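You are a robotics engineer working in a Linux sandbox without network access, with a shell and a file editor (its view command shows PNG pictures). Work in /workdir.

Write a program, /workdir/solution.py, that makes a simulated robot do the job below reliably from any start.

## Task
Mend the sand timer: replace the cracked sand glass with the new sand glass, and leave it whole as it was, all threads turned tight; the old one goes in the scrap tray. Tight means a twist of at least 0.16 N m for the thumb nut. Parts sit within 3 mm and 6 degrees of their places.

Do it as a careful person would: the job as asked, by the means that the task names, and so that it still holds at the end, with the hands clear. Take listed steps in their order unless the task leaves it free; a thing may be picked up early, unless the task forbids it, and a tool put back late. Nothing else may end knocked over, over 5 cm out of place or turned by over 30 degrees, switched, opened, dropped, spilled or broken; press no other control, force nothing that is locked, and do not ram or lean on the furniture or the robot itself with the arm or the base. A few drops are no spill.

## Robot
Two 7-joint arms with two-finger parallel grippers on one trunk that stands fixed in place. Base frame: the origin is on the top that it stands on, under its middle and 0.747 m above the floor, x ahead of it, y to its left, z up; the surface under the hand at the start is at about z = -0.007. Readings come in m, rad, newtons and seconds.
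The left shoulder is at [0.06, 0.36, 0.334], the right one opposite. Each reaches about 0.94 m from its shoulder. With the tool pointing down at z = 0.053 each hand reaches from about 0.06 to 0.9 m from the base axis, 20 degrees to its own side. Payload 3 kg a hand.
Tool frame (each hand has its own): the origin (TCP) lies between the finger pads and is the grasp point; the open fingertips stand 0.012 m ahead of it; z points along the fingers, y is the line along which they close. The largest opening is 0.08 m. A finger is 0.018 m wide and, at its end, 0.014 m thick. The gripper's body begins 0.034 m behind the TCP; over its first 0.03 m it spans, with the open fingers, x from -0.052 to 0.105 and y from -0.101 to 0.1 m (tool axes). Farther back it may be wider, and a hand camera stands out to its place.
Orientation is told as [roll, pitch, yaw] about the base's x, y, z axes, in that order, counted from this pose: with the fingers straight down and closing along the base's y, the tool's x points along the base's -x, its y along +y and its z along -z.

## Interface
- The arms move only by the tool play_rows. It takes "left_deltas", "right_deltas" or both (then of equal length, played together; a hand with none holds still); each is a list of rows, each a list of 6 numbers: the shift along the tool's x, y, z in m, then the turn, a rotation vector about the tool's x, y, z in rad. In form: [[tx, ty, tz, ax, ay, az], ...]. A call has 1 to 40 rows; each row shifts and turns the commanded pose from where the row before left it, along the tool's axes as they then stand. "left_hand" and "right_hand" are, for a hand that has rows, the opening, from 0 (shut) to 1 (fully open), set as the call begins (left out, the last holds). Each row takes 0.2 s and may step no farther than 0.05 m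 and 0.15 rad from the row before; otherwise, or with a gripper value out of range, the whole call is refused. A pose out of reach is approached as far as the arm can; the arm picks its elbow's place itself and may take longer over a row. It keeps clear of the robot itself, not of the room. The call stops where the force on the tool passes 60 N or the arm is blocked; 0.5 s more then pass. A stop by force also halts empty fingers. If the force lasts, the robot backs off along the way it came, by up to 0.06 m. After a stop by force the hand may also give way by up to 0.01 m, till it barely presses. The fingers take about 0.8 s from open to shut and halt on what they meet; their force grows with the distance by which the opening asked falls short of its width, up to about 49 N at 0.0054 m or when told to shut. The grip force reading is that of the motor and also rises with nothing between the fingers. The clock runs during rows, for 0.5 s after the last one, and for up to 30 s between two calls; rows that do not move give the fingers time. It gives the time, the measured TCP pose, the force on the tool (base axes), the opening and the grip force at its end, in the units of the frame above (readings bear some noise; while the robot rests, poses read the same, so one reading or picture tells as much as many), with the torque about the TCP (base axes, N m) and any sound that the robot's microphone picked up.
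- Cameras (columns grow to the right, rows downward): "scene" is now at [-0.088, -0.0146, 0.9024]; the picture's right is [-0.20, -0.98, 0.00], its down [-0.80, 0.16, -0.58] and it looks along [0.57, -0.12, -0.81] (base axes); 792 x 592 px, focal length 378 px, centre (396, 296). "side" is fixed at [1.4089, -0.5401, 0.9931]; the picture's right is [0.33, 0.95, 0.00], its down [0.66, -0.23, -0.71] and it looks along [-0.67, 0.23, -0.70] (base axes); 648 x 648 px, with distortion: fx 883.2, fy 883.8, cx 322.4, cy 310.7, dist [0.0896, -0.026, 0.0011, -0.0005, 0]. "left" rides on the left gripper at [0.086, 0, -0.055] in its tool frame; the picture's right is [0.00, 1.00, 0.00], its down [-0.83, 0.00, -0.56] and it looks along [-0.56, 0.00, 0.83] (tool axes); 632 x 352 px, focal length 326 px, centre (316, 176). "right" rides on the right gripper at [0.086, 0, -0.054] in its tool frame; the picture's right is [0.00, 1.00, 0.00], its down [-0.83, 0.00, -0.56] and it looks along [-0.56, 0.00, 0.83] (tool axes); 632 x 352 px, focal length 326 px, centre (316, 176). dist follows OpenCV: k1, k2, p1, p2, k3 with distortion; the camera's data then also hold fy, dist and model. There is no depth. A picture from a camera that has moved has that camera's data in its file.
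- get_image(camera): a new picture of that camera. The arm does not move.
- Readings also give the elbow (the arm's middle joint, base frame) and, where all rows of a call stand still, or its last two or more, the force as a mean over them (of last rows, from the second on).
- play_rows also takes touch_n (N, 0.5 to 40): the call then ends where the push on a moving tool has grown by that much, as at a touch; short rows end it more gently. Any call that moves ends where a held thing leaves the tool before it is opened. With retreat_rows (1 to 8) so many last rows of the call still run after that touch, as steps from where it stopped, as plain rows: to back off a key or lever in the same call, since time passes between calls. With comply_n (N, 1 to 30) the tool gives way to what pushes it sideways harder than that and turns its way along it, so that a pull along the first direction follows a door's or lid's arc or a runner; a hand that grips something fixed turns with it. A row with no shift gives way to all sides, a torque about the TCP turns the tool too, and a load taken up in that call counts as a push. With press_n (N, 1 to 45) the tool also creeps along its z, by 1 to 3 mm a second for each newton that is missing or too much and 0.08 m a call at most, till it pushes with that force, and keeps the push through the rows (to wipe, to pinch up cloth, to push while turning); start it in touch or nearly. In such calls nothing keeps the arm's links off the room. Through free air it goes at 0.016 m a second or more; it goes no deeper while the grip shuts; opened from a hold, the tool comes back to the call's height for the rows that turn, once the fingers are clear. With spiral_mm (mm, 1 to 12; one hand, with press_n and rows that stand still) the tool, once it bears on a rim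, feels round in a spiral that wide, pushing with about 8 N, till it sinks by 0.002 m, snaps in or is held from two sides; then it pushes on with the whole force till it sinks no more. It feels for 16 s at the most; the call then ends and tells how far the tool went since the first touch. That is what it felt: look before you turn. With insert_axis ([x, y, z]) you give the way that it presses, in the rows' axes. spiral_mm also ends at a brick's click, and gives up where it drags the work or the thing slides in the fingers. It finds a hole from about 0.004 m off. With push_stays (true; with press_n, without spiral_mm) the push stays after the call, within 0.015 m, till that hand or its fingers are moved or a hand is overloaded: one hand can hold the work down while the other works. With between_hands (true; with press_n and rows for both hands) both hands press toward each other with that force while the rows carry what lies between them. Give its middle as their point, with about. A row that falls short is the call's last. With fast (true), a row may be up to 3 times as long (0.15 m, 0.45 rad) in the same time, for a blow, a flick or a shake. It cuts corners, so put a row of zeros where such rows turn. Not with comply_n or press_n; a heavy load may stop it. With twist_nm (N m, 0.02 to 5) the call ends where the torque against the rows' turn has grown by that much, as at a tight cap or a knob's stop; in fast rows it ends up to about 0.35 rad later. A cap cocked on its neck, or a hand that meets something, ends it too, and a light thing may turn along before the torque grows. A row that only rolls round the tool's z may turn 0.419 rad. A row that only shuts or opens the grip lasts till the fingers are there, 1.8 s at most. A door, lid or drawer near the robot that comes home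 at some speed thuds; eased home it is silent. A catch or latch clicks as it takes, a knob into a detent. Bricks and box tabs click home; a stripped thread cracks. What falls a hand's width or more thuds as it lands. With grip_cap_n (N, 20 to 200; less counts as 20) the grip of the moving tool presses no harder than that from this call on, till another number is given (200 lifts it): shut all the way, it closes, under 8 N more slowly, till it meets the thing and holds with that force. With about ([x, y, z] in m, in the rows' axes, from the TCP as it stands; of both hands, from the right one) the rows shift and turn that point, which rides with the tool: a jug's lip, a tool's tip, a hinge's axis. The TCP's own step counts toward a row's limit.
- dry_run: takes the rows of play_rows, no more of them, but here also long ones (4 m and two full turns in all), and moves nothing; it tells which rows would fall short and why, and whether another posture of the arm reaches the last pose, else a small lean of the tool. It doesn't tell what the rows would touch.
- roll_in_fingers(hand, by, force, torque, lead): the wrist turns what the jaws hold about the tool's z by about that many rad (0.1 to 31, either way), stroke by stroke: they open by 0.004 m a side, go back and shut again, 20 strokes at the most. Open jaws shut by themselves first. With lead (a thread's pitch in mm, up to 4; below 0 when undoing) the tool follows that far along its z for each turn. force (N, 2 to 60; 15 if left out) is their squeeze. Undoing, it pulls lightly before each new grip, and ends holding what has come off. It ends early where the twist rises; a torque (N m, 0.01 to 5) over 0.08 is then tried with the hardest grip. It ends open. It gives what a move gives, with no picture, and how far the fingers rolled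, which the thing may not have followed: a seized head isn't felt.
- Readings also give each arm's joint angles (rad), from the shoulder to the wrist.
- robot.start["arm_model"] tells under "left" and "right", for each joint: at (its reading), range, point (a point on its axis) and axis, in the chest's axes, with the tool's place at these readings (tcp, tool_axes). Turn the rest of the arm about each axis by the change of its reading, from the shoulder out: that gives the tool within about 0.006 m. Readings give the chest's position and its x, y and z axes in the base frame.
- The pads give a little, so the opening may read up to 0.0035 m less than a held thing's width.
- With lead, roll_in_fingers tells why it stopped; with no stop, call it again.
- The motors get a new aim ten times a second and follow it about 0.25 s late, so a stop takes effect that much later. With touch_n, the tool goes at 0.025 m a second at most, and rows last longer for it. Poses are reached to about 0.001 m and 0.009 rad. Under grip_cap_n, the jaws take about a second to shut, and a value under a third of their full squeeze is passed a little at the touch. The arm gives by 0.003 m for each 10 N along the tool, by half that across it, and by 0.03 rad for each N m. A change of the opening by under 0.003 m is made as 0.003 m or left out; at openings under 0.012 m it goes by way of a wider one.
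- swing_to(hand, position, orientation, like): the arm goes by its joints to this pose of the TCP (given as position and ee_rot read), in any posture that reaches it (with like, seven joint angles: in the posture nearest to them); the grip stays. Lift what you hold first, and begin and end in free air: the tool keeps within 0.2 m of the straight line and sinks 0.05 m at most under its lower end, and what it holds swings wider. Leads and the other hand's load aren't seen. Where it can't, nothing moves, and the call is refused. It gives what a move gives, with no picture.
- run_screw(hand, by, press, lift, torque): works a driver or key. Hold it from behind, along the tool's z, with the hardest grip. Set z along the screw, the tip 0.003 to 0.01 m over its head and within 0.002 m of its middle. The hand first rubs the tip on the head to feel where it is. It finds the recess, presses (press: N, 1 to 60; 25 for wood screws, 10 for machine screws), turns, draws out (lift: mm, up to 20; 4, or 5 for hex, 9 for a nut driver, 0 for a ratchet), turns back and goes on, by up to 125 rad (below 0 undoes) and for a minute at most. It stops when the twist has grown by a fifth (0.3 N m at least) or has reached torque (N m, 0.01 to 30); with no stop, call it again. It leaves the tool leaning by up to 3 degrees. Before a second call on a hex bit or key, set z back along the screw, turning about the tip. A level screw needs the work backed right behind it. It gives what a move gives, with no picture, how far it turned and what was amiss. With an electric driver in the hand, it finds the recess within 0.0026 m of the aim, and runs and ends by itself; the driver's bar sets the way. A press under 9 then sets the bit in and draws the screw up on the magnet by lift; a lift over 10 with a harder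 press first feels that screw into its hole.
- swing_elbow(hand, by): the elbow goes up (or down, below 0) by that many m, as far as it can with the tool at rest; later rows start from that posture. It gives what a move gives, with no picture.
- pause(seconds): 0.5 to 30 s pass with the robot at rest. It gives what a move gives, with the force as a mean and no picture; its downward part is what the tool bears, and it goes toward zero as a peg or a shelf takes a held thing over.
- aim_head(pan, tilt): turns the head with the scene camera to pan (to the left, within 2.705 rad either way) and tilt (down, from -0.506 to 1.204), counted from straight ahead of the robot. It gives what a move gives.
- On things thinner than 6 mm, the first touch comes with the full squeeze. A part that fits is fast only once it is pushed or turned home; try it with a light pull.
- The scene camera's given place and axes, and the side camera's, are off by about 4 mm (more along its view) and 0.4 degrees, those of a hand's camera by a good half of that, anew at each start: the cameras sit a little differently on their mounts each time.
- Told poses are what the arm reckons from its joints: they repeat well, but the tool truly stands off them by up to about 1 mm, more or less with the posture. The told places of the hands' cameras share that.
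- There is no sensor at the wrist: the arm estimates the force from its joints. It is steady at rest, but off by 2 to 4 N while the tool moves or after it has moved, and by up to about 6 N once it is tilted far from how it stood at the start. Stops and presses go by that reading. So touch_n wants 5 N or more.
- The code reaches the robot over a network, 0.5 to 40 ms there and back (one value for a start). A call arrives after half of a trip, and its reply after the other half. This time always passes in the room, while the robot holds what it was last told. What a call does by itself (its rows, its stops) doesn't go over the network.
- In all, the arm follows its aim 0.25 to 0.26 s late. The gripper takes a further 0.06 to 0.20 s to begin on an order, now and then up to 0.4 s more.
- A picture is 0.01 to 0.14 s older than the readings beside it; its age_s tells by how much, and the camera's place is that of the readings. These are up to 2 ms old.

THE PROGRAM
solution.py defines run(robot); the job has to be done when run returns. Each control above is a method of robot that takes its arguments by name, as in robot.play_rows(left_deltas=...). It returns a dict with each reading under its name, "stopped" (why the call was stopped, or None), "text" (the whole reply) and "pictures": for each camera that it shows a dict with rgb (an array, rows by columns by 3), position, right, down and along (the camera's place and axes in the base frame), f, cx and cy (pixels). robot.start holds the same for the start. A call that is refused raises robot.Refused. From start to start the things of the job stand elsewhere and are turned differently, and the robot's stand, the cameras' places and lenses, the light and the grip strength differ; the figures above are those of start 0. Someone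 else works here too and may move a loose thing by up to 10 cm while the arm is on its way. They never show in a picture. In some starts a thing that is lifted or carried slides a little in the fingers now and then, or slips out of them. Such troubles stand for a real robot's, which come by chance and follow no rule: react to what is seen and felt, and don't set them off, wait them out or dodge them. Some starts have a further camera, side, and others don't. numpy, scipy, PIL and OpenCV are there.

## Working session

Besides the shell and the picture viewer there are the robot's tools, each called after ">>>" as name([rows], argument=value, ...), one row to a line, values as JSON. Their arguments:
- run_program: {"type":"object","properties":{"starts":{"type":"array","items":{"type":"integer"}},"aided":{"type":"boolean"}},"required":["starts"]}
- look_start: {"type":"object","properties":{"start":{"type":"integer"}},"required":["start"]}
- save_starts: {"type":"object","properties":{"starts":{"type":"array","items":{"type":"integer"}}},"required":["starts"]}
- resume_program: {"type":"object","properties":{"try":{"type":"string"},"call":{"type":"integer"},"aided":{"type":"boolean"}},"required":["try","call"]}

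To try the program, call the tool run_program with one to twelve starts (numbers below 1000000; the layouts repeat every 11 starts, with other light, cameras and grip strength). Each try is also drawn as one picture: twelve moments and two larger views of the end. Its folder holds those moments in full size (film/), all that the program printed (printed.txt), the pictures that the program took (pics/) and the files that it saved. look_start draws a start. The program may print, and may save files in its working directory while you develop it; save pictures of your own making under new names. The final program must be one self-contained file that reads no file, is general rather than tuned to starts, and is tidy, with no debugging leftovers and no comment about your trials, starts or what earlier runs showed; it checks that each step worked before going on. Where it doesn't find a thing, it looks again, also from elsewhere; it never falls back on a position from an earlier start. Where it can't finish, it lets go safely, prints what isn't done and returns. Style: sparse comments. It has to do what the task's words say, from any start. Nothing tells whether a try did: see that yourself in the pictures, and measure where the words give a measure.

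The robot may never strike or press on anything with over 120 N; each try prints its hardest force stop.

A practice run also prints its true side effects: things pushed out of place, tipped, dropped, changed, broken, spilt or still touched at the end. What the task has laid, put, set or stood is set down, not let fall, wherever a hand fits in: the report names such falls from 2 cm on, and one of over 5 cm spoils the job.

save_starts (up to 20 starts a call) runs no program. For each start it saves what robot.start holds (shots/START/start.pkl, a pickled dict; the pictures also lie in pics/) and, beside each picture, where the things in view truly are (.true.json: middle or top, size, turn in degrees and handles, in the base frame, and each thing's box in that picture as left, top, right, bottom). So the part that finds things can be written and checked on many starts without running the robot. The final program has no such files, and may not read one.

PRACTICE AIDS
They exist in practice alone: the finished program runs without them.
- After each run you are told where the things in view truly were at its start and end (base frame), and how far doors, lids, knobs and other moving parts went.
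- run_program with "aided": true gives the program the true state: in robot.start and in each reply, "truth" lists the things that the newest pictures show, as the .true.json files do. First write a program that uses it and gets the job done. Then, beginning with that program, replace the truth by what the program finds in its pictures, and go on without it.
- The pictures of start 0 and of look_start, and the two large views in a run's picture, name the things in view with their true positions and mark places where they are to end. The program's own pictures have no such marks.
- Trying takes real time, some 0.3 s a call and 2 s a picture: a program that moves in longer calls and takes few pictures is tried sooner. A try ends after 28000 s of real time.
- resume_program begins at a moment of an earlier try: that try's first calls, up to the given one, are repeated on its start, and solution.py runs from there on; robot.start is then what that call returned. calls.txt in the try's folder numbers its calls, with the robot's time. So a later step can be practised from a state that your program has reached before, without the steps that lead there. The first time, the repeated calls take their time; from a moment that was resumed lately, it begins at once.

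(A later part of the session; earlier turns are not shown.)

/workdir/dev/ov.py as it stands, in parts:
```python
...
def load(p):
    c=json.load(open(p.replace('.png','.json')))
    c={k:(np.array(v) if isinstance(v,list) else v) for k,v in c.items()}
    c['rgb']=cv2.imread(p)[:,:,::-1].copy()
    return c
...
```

```bash
cd /workdir; ls; ls runs shots dev v; cat dev/lib1.py; cat dev/ov.py
```

```text
dev
pics
runs
shots
solution.py
start0
v
dev:
e1.py
e2.py
e3.py
e4.py
e5.py
e6.py
e7.py
lib0.py
lib1.py
ov.py

runs:
002_start3
003_start3
004_start3
005_start0
005_start3
005_start6
006_start3
007_start3
008_start3
009_start3

shots:
0
1
10
11
12
13
14
15
16
17
18
19
2
3
4
5
6
7
8
9

v:
a.png
b.png
c.png
lg.sh
mont.py
import math, json, pickle
import numpy as np
import cv2
from scipy.spatial.transform import Rotation as Rot

R0 = np.diag([-1.0, 1.0, -1.0])
def rot_of(rpy): return Rot.from_euler('xyz', rpy).as_matrix() @ R0
def down(yaw): return rot_of([0, 0, yaw])
LOG=open('log.txt','w')
def log(*a):
    print(*a,file=LOG,flush=True)
def f(v): return '['+','.join('%g'%x for x in np.round(v,4))+']'
Z=[0.]*6
class B:
    def __init__(s, robot):
        s.r = robot; s.st = dict(robot.start); s.n=0; s.seen={}
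        s.left=A(s,'left'); s.right=A(s,'right')
    def call(s, name, **k):
        o = getattr(s.r, name)(**k)
        s.n+=1
        s.st.update(o)
        return o
    def pic(s,c):
        o=s.call('get_image',camera=c); log(s.n,'pic',c)
        return o['pictures'][c]
    def things(s,name):
        return [t for t in s.st['truth'] if t['name']==name]
    def tr(s,*names):
        log('      ',' '.join('%s%s y%g t%s'%(t['name'][:7],f(t.get('centre',[0])),t['yaw'],t.get('tilt')) for t in s.st['truth'] if any(n in t['name'] for n in names)))
class A:
    def __init__(s,b,h):
        s.b=b;s.h=h;s.sync()
    def g(s,k): return s.b.st[s.h+'_'+k]
    def pose(s): return np.array(s.g('position'), float), rot_of(s.g('ee_rot'))
    def sync(s): s.p,s.R=s.pose()
    def brief(s,tag,o):
        L=[l for l in o['text'].split('\n') if not l.startswith(('right','chest','head','left','time','stops so'))]
        log(s.b.n,tag,s.b.st['time_s'],'p',f(s.g('position')),'e',f((s.pose()[0]-s.p)*1000),f(s.g('ee_rot')),'F',f(s.g('ft_force')),'T',f(s.g('ft_torque')),s.g('opening'),s.g('gripper_force'),*L)
    def play(s,rows,tag='',hand=None,**k):
        for i in range(0,len(rows),40):
            a={s.h+'_deltas':[[float(v) for v in r] for r in rows[i:i+40]]}
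            if hand is not None: a[s.h+'_hand']=float(hand)
            o=s.b.call('play_rows',**a,**k)
            for r in rows[i:i+40]:
                s.p=s.p+s.R@np.array(r[:3]); s.R=s.R@Rot.from_rotvec(r[3:]).as_matrix()
            s.brief(tag,o)
            if o['stopped'] or 'press_n' in k: s.p=s.pose()[0]; break
        return o
    def go(s,p,R=None,tag='go',step=0.04,hand=None,still=0,**k):
        p=np.array(p,float)
        if R is None: R=s.R
        rv = Rot.from_matrix(s.R.T @ R).as_rotvec()
        n = int(max(1, math.ceil(np.linalg.norm(p-s.p)/step), math.ceil(np.linalg.norm(rv)/0.14)))
        rows=[np.r_[(s.R @ Rot.from_rotvec(rv*i/n).as_matrix()).T @ (p-s.p)/n, rv/n] for i in range(n)]
        return s.play(rows+[Z]*still,tag,hand,**k)
    def by(s,d,tag='by',**k): return s.go(s.p+np.array(d),None,tag,**k)
    def settle(s,p,n=2):
        for i in range(n):
            e=np.array(p)-s.pose()[0]
            if np.linalg.norm(e)<0.0005: break
            s.by(e,'settle')
        s.p=np.array(p,float)
    def grip(s,w,**k): return s.play([Z],'grip',hand=w/0.08,**k)
    def roll(s,a,dz=0,rate=0.41,tag='roll',**k):
        m=math.ceil(abs(a)/rate)
        return s.play([[0,0,dz/m,0,0,a/m]]*m,tag,**k)
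    def room(s):
        q=s.g('joint angles')[6]
        return (2.0-q,q+3.57) if s.h=='right' else (q+3.57,2.0-q)
import cv2,json,numpy as np
def load(p):
    c=json.load(open(p.replace('.png','.json')))
    c={k:(np.array(v) if isinstance(v,list) else v) for k,v in c.items()}
    c['rgb']=cv2.imread(p)[:,:,::-1].copy()
    return c
def proj(c,P):
    d=np.asarray(P)-c['position']
    z=d@c['along']
    return np.stack([c['cx']+c['f']*(d@c['right'])/z,c['cy']+c['f']*(d@c['down'])/z],-1)
def ray(c,u,v):
    return c['along']+c['right']*(u-c['cx'])/c['f']+c['down']*(v-c['cy'])/c['f']
def at_z(c,u,v,z):
    r=ray(c,u,v); return c['position']+r*(z-c['position'][2])/r[2]
def zoom(c,box,s,grid=10):
    x0,y0,x1,y1=box
    im=cv2.resize(c['rgb'][y0:y1,x0:x1,::-1],None,fx=s,fy=s,interpolation=cv2.INTER_CUBIC)
    return im
```

```bash
cd /workdir; cat dev/e5.py; echo ------; cat dev/e6.py; echo ------; cat dev/e7.py; cat v/mont.py v/lg.sh
```

```text
def undo(b,a,n,c):
    u=(c-n); u[2]=0; u/=np.linalg.norm(u)
    a.go([n[0],n[1],n[2]+0.07],hand=0.375)
    a.roll(a.room()[0]-0.3)
    a.go([n[0],n[1],n[2]+0.02]); a.settle([n[0],n[1],n[2]+0.02])
    a.by([0,0,-0.014],step=0.01)
    a.grip(0)
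    a.by(u*0.001+[0,0,-0.008],step=0.003)
    a.roll(-0.4,rate=0.1); b.tr('frame','nut')
    a.by(-u*0.001+[0,0,0.008],step=0.003)
    tot=0.4; st=4.31
    for k in range(12):
        a.roll(-st,-0.001*st/6.283); tot+=st; st=4.71
        log('turns',tot/6.283); b.tr('frame','nut')
        if tot/6.283>5.5:
            z=a.pose()[0][2]
            a.by([0,0,0.004],'pull',step=0.002,still=2)
            if a.pose()[0][2]-z>0.003: break
            a.by([0,0,-0.004],step=0.002)
        a.grip(0.030); a.roll(st); a.grip(0)
    a.by([0,0,0.06],step=0.02)
def run(robot):
    b=B(robot); a=b.left
    c=np.array(b.things('timer frame')[0]['centre'])
    N=[np.array(t['centre']) for t in b.things('thumb nut')]
    b.right.go([0.4,-0.45,0.42])
    z0=0.004
    for k,n in enumerate(N):
        undo(b,a,n,c); b.pic('left')
        a.roll(2.3); 
        s=np.array([0.44+0.06*k,0.40,0.26])
        a.go(s,down(0))
        a.go([s[0],s[1],z0+0.03]); 
        a.by([0,0,-0.02],touch_n=5,step=0.002); b.tr('nut')
        a.grip(0.04); a.by([0,0,0.05]); b.pic('left'); b.tr('nut')
        a.go(s)
        T=b.things('timer frame')
        a.go([c[0],c[1],0.26]); b.pic('left')
        c=np.array(b.things('timer frame')[0]['centre'])
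        on=[np.array(t['centre']) for t in b.things('thumb nut')]
        for j in range(k+1,3): N[j]=min(on,key=lambda q:np.linalg.norm(q-N[j]))
    print('calls',b.n)
    a.go([c[0],c[1],0.22],hand=0.5); b.pic('left'); a.settle([c[0],c[1],0.22])
    a.by([0,0,0.1715-0.22],step=0.015); b.pic('left')
    a.grip(0); b.tr('frame','plate')
    a.by([0,0,0.004],step=0.002,still=2); b.tr('frame','plate')
    a.by([0,0,0.01],step=0.002,still=2); b.tr('frame','plate')
    a.by([0,0,0.07],step=0.02); b.pic('left'); b.pic('side'); b.tr('')
    a.go([0.45,-0.09,0.26]); a.go([0.45,-0.09,0.04]); a.by([0,0,-0.03],touch_n=5,step=0.002); a.grip(0.05); a.by([0,0,0.06]); b.pic('left'); a.go([0.45,-0.09,0.26])
    a.go([c[0],c[1],0.24],hand=1); b.pic('left'); b.tr('')
    a.go([c[0]-0.04,c[1],0.20]); b.pic('left'); b.pic('side')
    print(b.st['truth'])
    print('calls',b.n)
------
def run(robot):
    b=B(robot); a=b.left
    zt=-0.004
    a.R=down(0)
    b.pic('left')
    def C(n,i=0): return np.array(b.things(n)[i]['centre'])
    c=C('cork cup'); yaw=math.radians(67+90-180)
    R=down(yaw)
    def pick(p,z,w,name,R=R):
        a.go([p[0],p[1],max(a.p[2],z+0.05)],R,hand=w/0.08)
        a.go([p[0],p[1],z+0.025]); a.settle([p[0],p[1],z+0.025]); b.pic('left')
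        a.by([0,0,-0.025],step=0.01,touch_n=8); a.grip(0,grip_cap_n=20); b.pic('left'); b.tr(*name)
        a.by([0,0,0.004],step=0.002,still=2); b.tr(*name)
        a.by([0,0,0.012],step=0.004,still=2); b.tr(*name)
    def put(p,z,w,name):
        a.go([p[0],p[1],a.p[2]]); a.go([p[0],p[1],z+0.012]); a.settle([p[0],p[1],z+0.012]); b.pic('left'); b.tr(*name)
        a.by([0,0,-0.02],step=0.002,touch_n=5); b.tr(*name); a.grip(w); b.tr(*name); a.by([0,0,0.05],step=0.02); b.pic('left'); b.tr(*name)
    pick(c,zt+0.153,0.057,('cork','crack'))
    a.by([0,0,0.06]); b.pic('left')
    put([0.44,0.39-0.03],0.004+0.014,0.06,('cork',))
    a.by([0,0,0.2])
    g=C('cracked sand glass')
    a.go([g[0],g[1],0.24]); b.pic('left')
    pick(g,zt+0.149,0.042,('crack',))
    a.by([0,0,0.15],step=0.02); b.pic('left'); b.tr('crack')
    put([0.497,-0.222],0.119,0.05,('crack',))
    a.by([0,0,0.1])
    c=C('timer frame')
    a.go([c[0],c[1],0.24]); b.pic('left'); a.go([c[0]-0.05,c[1],0.2]); b.pic('left');a.go([c[0],c[1],0.24])
    g=C('new sand glass')
    pick(g,0.123,0.042,('new',))
    a.go([g[0],g[1],0.31]); b.pic('left')
    a.go([c[0],c[1],0.31]); b.pic('left')
    a.go([c[0],c[1],0.22]); b.pic('left')
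    off=C('new sand glass')-a.pose()[0]; log('off',off)
    put(c-off,zt+0.149,0.042,('new','frame'))
    a.by([0,0,0.05])
    a.go([0.44,0.36,0.25]); b.pic('left')
    k=C('cork cup')
    pick(k,0.004+0.014,0.06,('cork',))
    a.go([k[0],k[1],0.23])
    a.go([c[0],c[1],0.2]); b.pic('left'); 
    off=C('cork cup')-a.pose()[0]; log('off',off)
    put(C('new sand glass')-off,zt+0.153,0.057,('cork','new'))
    a.go([c[0],c[1],0.24],down(0))
    a.go([0.447,-0.089,0.24]); b.pic('left')
    k=C('top plate')
    pick(k,zt+0.0245,0.045,('plate',),down(0))
    a.go([k[0],k[1],0.24]);a.go([c[0],c[1],0.24]);b.pic('left')
    off=C('top plate')-a.pose()[0]; log('off',off); b.tr('plate','frame')
    p=C('timer frame')-off
    a.go([p[0],p[1],zt+0.2]); a.settle([p[0],p[1],zt+0.2]); b.pic('left')
    a.by([0,0,-0.03],step=0.002,touch_n=5); b.tr('plate','frame'); b.pic('left')
    print('calls',b.n)
------
def run(robot):
    b=B(robot); a=b.left
    zt=-0.004
    def C(n,i=0): return np.array(b.things(n)[i]['centre'])
    def nut(i):
        t=b.things('thumb nut')[i]; fr=b.things('timer frame')[0]
        log('       nut',f(t['centre']),t['yaw'],t['tilt'],'frame',f(fr['centre']),fr['yaw'],fr['tilt'])
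    a.grip(0.04,grip_cap_n=200); a.by([0,0,0.08]); a.sync()
    a.go([0.544,0.059,0.25],down(0)); a.sync(); a.go([0.544,0.059,0.25],down(0)); b.pic('left')
    for k in (2,1):
        for att in range(3):
            a.go([0.5,0.4,0.25],down(-1.57),hand=0.45); b.pic('left')
            n=C('thumb nut',k)
            a.go([n[0],n[1],0.25]); a.go([n[0],n[1],0.06]); a.settle([n[0],n[1],0.06])
            a.by([0,0,0.021-0.06],step=0.01,touch_n=10); a.grip(0); nut(k)
            if a.by([0,0,0.22])['stopped']: a.sync(); continue
            if a.go([0.544,0.059,0.25],down(0))['stopped']: a.sync(); continue
            b.pic('left'); break
        c=C('timer frame'); y=math.radians(b.things('timer frame')[0]['yaw']+90+120*k)
        u=-np.array([math.cos(y),math.sin(y),0]); s=c-0.045*u
        a.go([s[0],s[1],0.21]); a.roll(-(a.room()[1]-0.3)); b.pic('left'); nut(k)
        off=C('thumb nut',k)-a.pose()[0]; log('off',off)
        if np.linalg.norm(off)>0.03: return
        p=np.array([s[0]-off[0],s[1]-off[1],0.182-off[2]]); a.go(p); a.settle(p); nut(k)
        a.by([0,0,-0.012],step=0.002,touch_n=5); nut(k); b.pic('left')
        a.by([0,0,-0.002],still=2); nut(k)
        a.roll(4.71,0.00075); nut(k)
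        a.by([0,0,0.005],'pull',still=2); nut(k)
        a.by([0,0,-0.003]); nut(k)
        z=a.pose()[0][2]
        for i in range(12):
            a.grip(0.03); a.roll(-(a.room()[1]-0.3)); 
            n=C('thumb nut',k); p=np.array([n[0],n[1],n[2]+0.006]); a.settle(p,1)
            a.grip(0)
            o=a.roll(4.71,0.00075,rate=0.2,twist_nm=0.15); nut(k)
            if o['stopped']: break
        a.grip(0.03); a.roll(-1.5); a.grip(0)
        for i in range(3): o=b.call('pause',seconds=2); a.brief('pause',o)
        c=C('timer frame'); u=c-C('thumb nut',k); u[2]=0; u/=np.linalg.norm(u)
        a.by(u*0.0012+[0,0,-0.012],step=0.003); nut(k)
        for i in range(14):
            a.play([[0,0,0,0,0,0.01 if i<8 else 0.03]]+[Z]*5,'t'); nut(k)
        o=b.call('pause',seconds=2); a.brief('pause',o)
        a.by(-u*0.0012+[0,0,0.012],step=0.003); nut(k)
        if k==1:
            o=b.call('roll_in_fingers',hand='left',by=1.0,torque=0.3,lead=1.0); a.brief('rif',o); nut(k); a.sync()
        a.grip(0.032); a.by([0,0,0.07]); a.go(a.p,down(0.5) if False else a.R)
        a.roll(a.room()[0]-2.8); a.sync()
    print('calls',b.n)
import sys,cv2,numpy as np
def mont(files,cols,out,scale=1,labels=None):
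    ims=[cv2.imread(f) if isinstance(f,str) else f for f in files]
    ims=[cv2.resize(i,None,fx=scale,fy=scale,interpolation=cv2.INTER_AREA if scale<1 else cv2.INTER_CUBIC) for i in ims]
    h=max(i.shape[0] for i in ims);w=max(i.shape[1] for i in ims)
    rows=(len(ims)+cols-1)//cols
    M=np.zeros((rows*h,cols*w,3),np.uint8)
    for k,i in enumerate(ims):
        M[k//cols*h:k//cols*h+i.shape[0],k%cols*w:k%cols*w+i.shape[1]]=i
        t=labels[k] if labels else str(k)
        cv2.putText(M,t,(k%cols*w+4,k//cols*h+16),0,0.5,(0,255,255),1)
    cv2.imwrite(out,M)
if __name__=='__main__':
    out,cols,scale=sys.argv[1],int(sys.argv[2]),float(sys.argv[3])
    fs=sys.argv[4:]
    mont(fs,cols,out,scale,[f[-26:] for f in fs])
#!/bin/bash
grep -v -E " pic | go |settle" $1 | sed 's/ e \[[^]]*\]//; s/(left hand)//; s/; the commanded pose.*//;s/the force on the tool changed by as much as was asked/touch/' | awk '/^  /{printf "%s",$0;next}{printf "\n%s",$0}' | tr -s ' ' | cut -c1-240
```

```bash
cd /workdir; ls shots/0 shots/0/pics runs/002_start3 runs/002_start3/pics; cat shots/0/pics/000_scene.true.json | head -c 3000; python3 v/mont.py v/a.png 4 0.5 shots/{0,1,2,3,4,5,6,7,8,9,10,11}/pics/000_scene.png
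```

```text
runs/002_start3:
calls.txt
film
film.png
pics
printed.txt
solution.py

runs/002_start3/pics:
000_left.json
000_left.png
000_right.json
000_right.png
000_scene.json
000_scene.png
000_side.json
000_side.png
002_left.json
002_left.png
004_left.json
004_left.png
006_left.json
006_left.png
009_left.json
009_left.png
012_left.json
012_left.png
014_left.json
014_left.png
018_left.json
018_left.png
020_left.json
020_left.png
021_scene.json
021_scene.png

shots/0:
pics
start.pkl

shots/0/pics:
000_left.json
000_left.png
000_left.true.json
000_right.json
000_right.png
000_right.true.json
000_scene.json
000_scene.png
000_scene.true.json
000_side.json
000_side.png
000_side.true.json
{"time_s": 0.0, "things": [{"name": "timer frame", "centre": [0.501, -0.275, 0.078], "size": [0.116, 0.116, 0.17], "yaw": 107.0, "tilt": 0, "foot_top_z": [-0.007, 0.164], "box": [426, 274, 467, 314]}, {"name": "new sand glass", "centre": [0.351, 0.007, 0.059], "size": [0.047, 0.047, 0.116], "yaw": 42.0, "tilt": 0, "foot_top_z": [0.001, 0.117], "box": [344, 335, 366, 367]}, {"name": "top plate", "centre": [0.501, -0.275, 0.157], "size": [0.115, 0.115, 0.026], "yaw": 107.0, "tilt": 0, "foot_top_z": [0.144, 0.17], "box": [430, 249, 474, 284]}, {"name": "thumb nut", "centre": [0.458, -0.288, 0.164], "size": [0.024, 0.023, 0.02], "yaw": 107.0, "tilt": 0, "foot_top_z": [0.154, 0.174], "box": [457, 269, 467, 280]}, {"name": "thumb nut", "centre": [0.534, -0.306, 0.164], "size": [0.024, 0.023, 0.02], "yaw": 107.0, "tilt": 0, "foot_top_z": [0.154, 0.174], "box": [455, 246, 465, 257]}, {"name": "thumb nut", "centre": [0.511, -0.232, 0.164], "size": [0.024, 0.023, 0.02], "yaw": 107.0, "tilt": 0, "foot_top_z": [0.154, 0.174], "box": [430, 257, 440, 268]}, {"name": "cracked sand glass", "centre": [0.501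, -0.275, 0.081], "size": [0.047, 0.047, 0.116], "yaw": 107.0, "tilt": 0, "foot_top_z": [0.023, 0.139], "box": [439, 282, 456, 297]}, {"name": "scrap tray", "top": [0.726, -0.397, -0.003], "size": [0.104, 0.164], "yaw": 141.0}, {"name": "timer leaflet", "centre": [0.331, -0.377, 0.126], "size": [0.42, 0.193, 0.265], "yaw": 131.0, "tilt": 0, "foot_top_z": [-0.007, 0.259], "box": [426, 240, 587, 420]}]}
```

View /workdir/v/a.png

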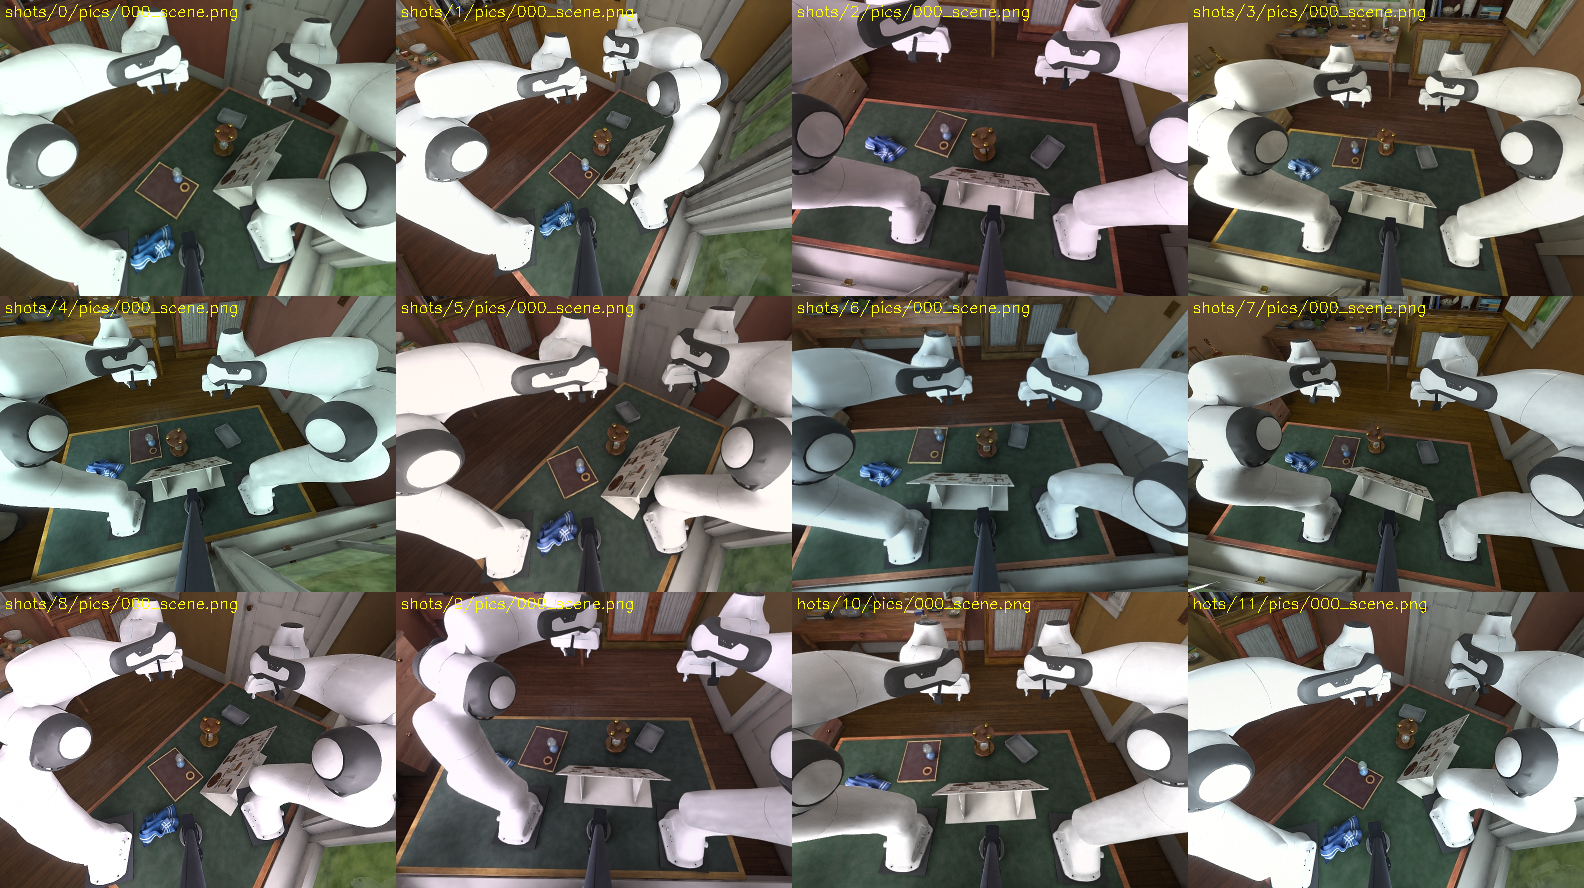

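```bash
cd /workdir; python3 v/mont.py v/a.png 2 1 runs/002_start3/pics/{002,004,006,009,012,014,018,020}_left.png; python3 - <<'E'
import json,glob
for f in sorted(glob.glob('runs/002_start3/pics/*left.json')):
    c=json.load(open(f)); print(f,c)
E
```

```text
runs/002_start3/pics/000_left.json {'position': [0.477, 0.2366, 0.4337], 'right': [0.0005, 1.0, -0.0009], 'down': [0.8264, 0.0001, 0.5632], 'along': [0.5632, -0.0011, -0.8264], 'f': 326.0, 'cx': 316.0, 'cy': 176.0, 'age_s': 0.032}
runs/002_start3/pics/002_left.json {'position': [0.4576, 0.0579, 0.3552], 'right': [0.0002, 1.0, 0.0006], 'down': [0.8263, -0.0005, 0.5632], 'along': [0.5632, 0.0005, -0.8263], 'f': 326.0, 'cx': 316.0, 'cy': 176.0, 'age_s': 0.044}
runs/002_start3/pics/004_left.json {'position': [0.4582, 0.0585, 0.2855], 'right': [0.0006, 1.0, -0.0015], 'down': [0.8261, 0.0003, 0.5636], 'along': [0.5636, -0.0015, -0.8261], 'f': 326.0, 'cx': 316.0, 'cy': 176.0, 'age_s': 0.039}
runs/002_start3/pics/006_left.json {'position': [0.5129, -0.0222, 0.2854], 'right': [-0.9315, 0.3637, -0.002], 'down': [0.2998, 0.7711, 0.5617], 'along': [0.2058, 0.5226, -0.8274], 'f': 326.0, 'cx': 316.0, 'cy': 176.0, 'age_s': 0.05}
runs/002_start3/pics/009_left.json {'position': [0.5136, 0.1392, 0.2853], 'right': [0.9332, 0.3592, -0.0029], 'down': [0.2978, -0.7692, 0.5655], 'along': [0.2009, -0.5286, -0.8248], 'f': 326.0, 'cx': 316.0, 'cy': 176.0, 'age_s': 0.02}
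runs/002_start3/pics/012_left.json {'position': [0.5437, 0.2947, 0.3059], 'right': [1.0, 0.0022, 0.0035], 'down': [-0.0001, -0.8228, 0.5684], 'along': [0.0041, -0.5684, -0.8228], 'f': 326.0, 'cx': 316.0, 'cy': 176.0, 'age_s': 0.046}
runs/002_start3/pics/014_left.json {'position': [0.5444, 0.2799, 0.1359], 'right': [1.0, 0.0008, 0.0041], 'down': [-0.0036, -0.2721, 0.9623], 'along': [0.0018, -0.9623, -0.2721], 'f': 326.0, 'cx': 316.0, 'cy': 176.0, 'age_s': 0.028}
runs/002_start3/pics/018_left.json {'position': [0.4141, 0.2689, 0.255], 'right': [-0.001, 1.0, -0.0064], 'down': [0.8254, 0.0044, 0.5644], 'along': [0.5644, -0.0047, -0.8254], 'f': 326.0, 'cx': 316.0, 'cy': 176.0, 'age_s': 0.022}
runs/002_start3/pics/020_left.json {'position': [0.3543, 0.2695, 0.2158], 'right': [0.0007, 1.0, 0.0022], 'down': [0.8253, -0.0018, 0.5648], 'along': [0.5648, 0.0015, -0.8253], 'f': 326.0, 'cx': 316.0, 'cy': 176.0, 'age_s': 0.041}
```

View /workdir/v/a.png

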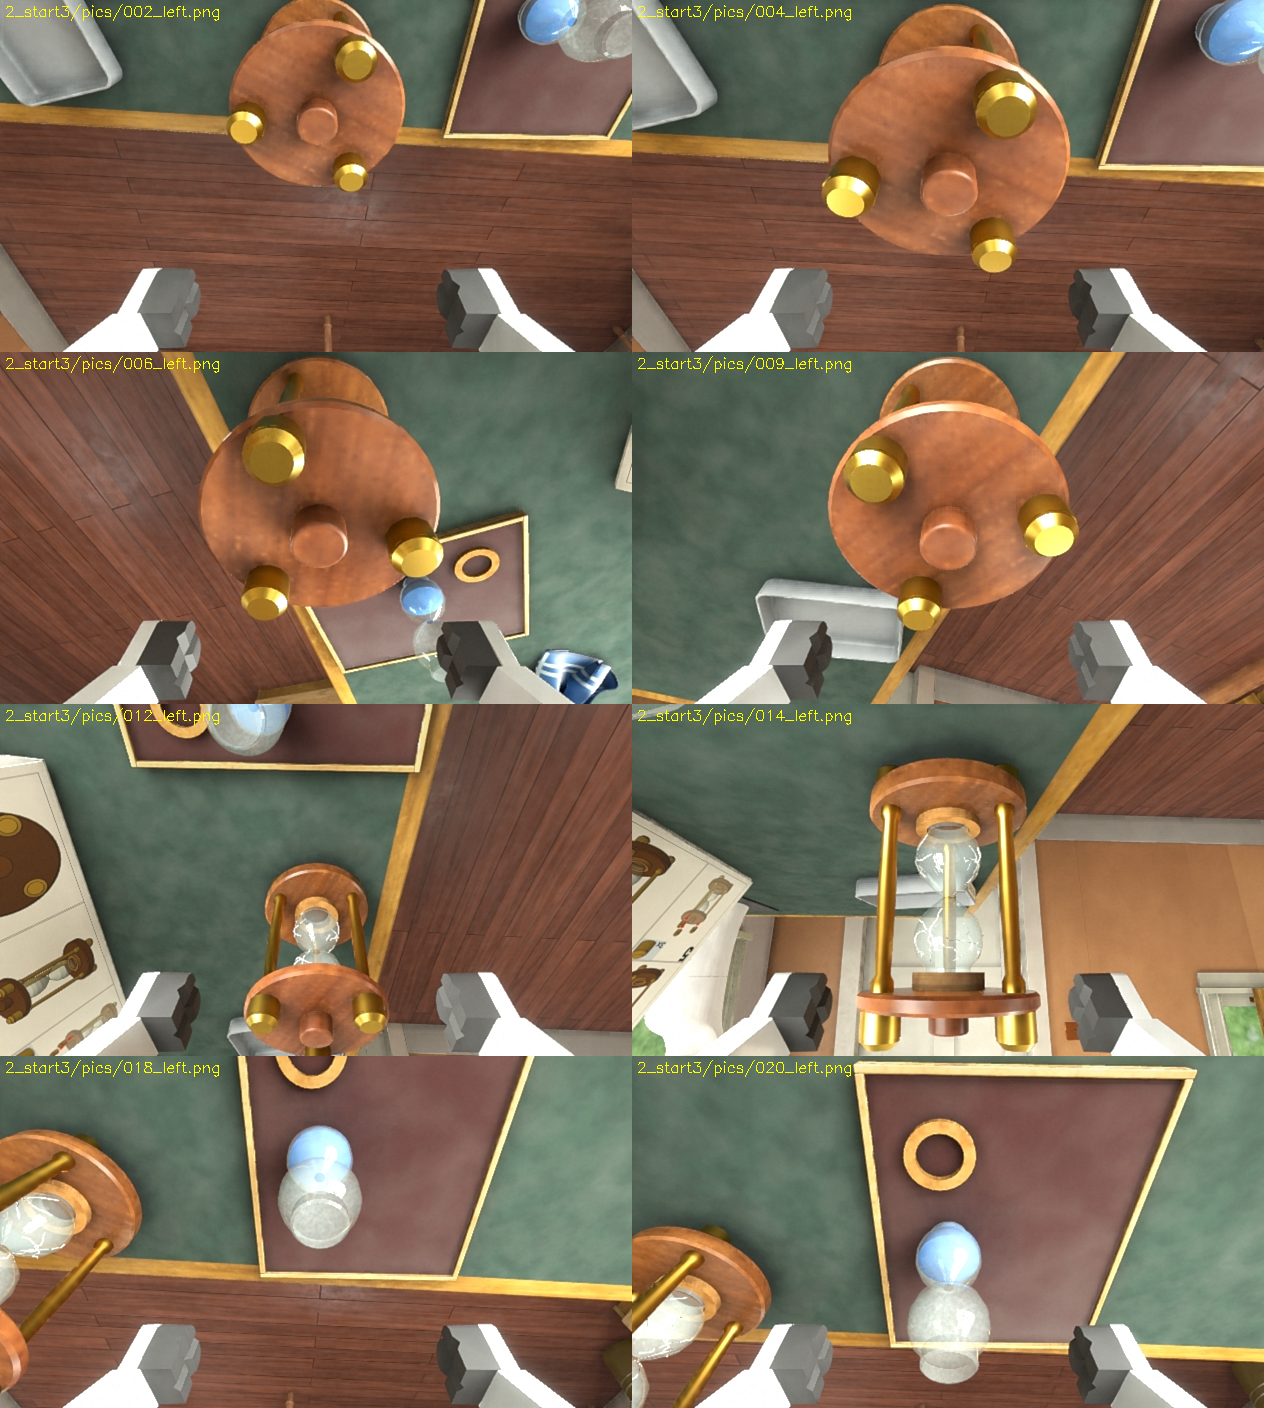

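```bash
cd /workdir; ls runs/006_start3/pics/*.png runs/007_start3/pics/*.png runs/005_start3/pics/*.png | xargs -n1 basename | tr '\n' ' '; python3 v/mont.py v/a.png 2 1 runs/005_start3/pics/{071,073}_left.png runs/006_start3/pics/{212,215,226,233,237,239}_left.png
```

```text
000_left.png 000_right.png 000_scene.png 000_side.png 071_left.png 073_left.png 074_side.png 000_left.png 000_right.png 000_scene.png 000_side.png 069_left.png 077_left.png 081_left.png 139_left.png 147_left.png 150_left.png 204_left.png 212_left.png 215_left.png 217_left.png 220_left.png 226_left.png 227_side.png 233_left.png 237_left.png 239_left.png 240_side.png 241_side.png 242_left.png 247_left.png 250_left.png 254_left.png 260_left.png 264_left.png 267_left.png 272_left.png 275_left.png 280_left.png 285_left.png 289_left.png 292_left.png 294_left.png 301_left.png 304_left.png 308_left.png 310_left.png 312_left.png 317_left.png 322_left.png 325_left.png 330_left.png 333_left.png 338_left.png 343_left.png 348_left.png 351_left.png 356_left.png 359_left.png 364_left.png 368_left.png 371_left.png 
```

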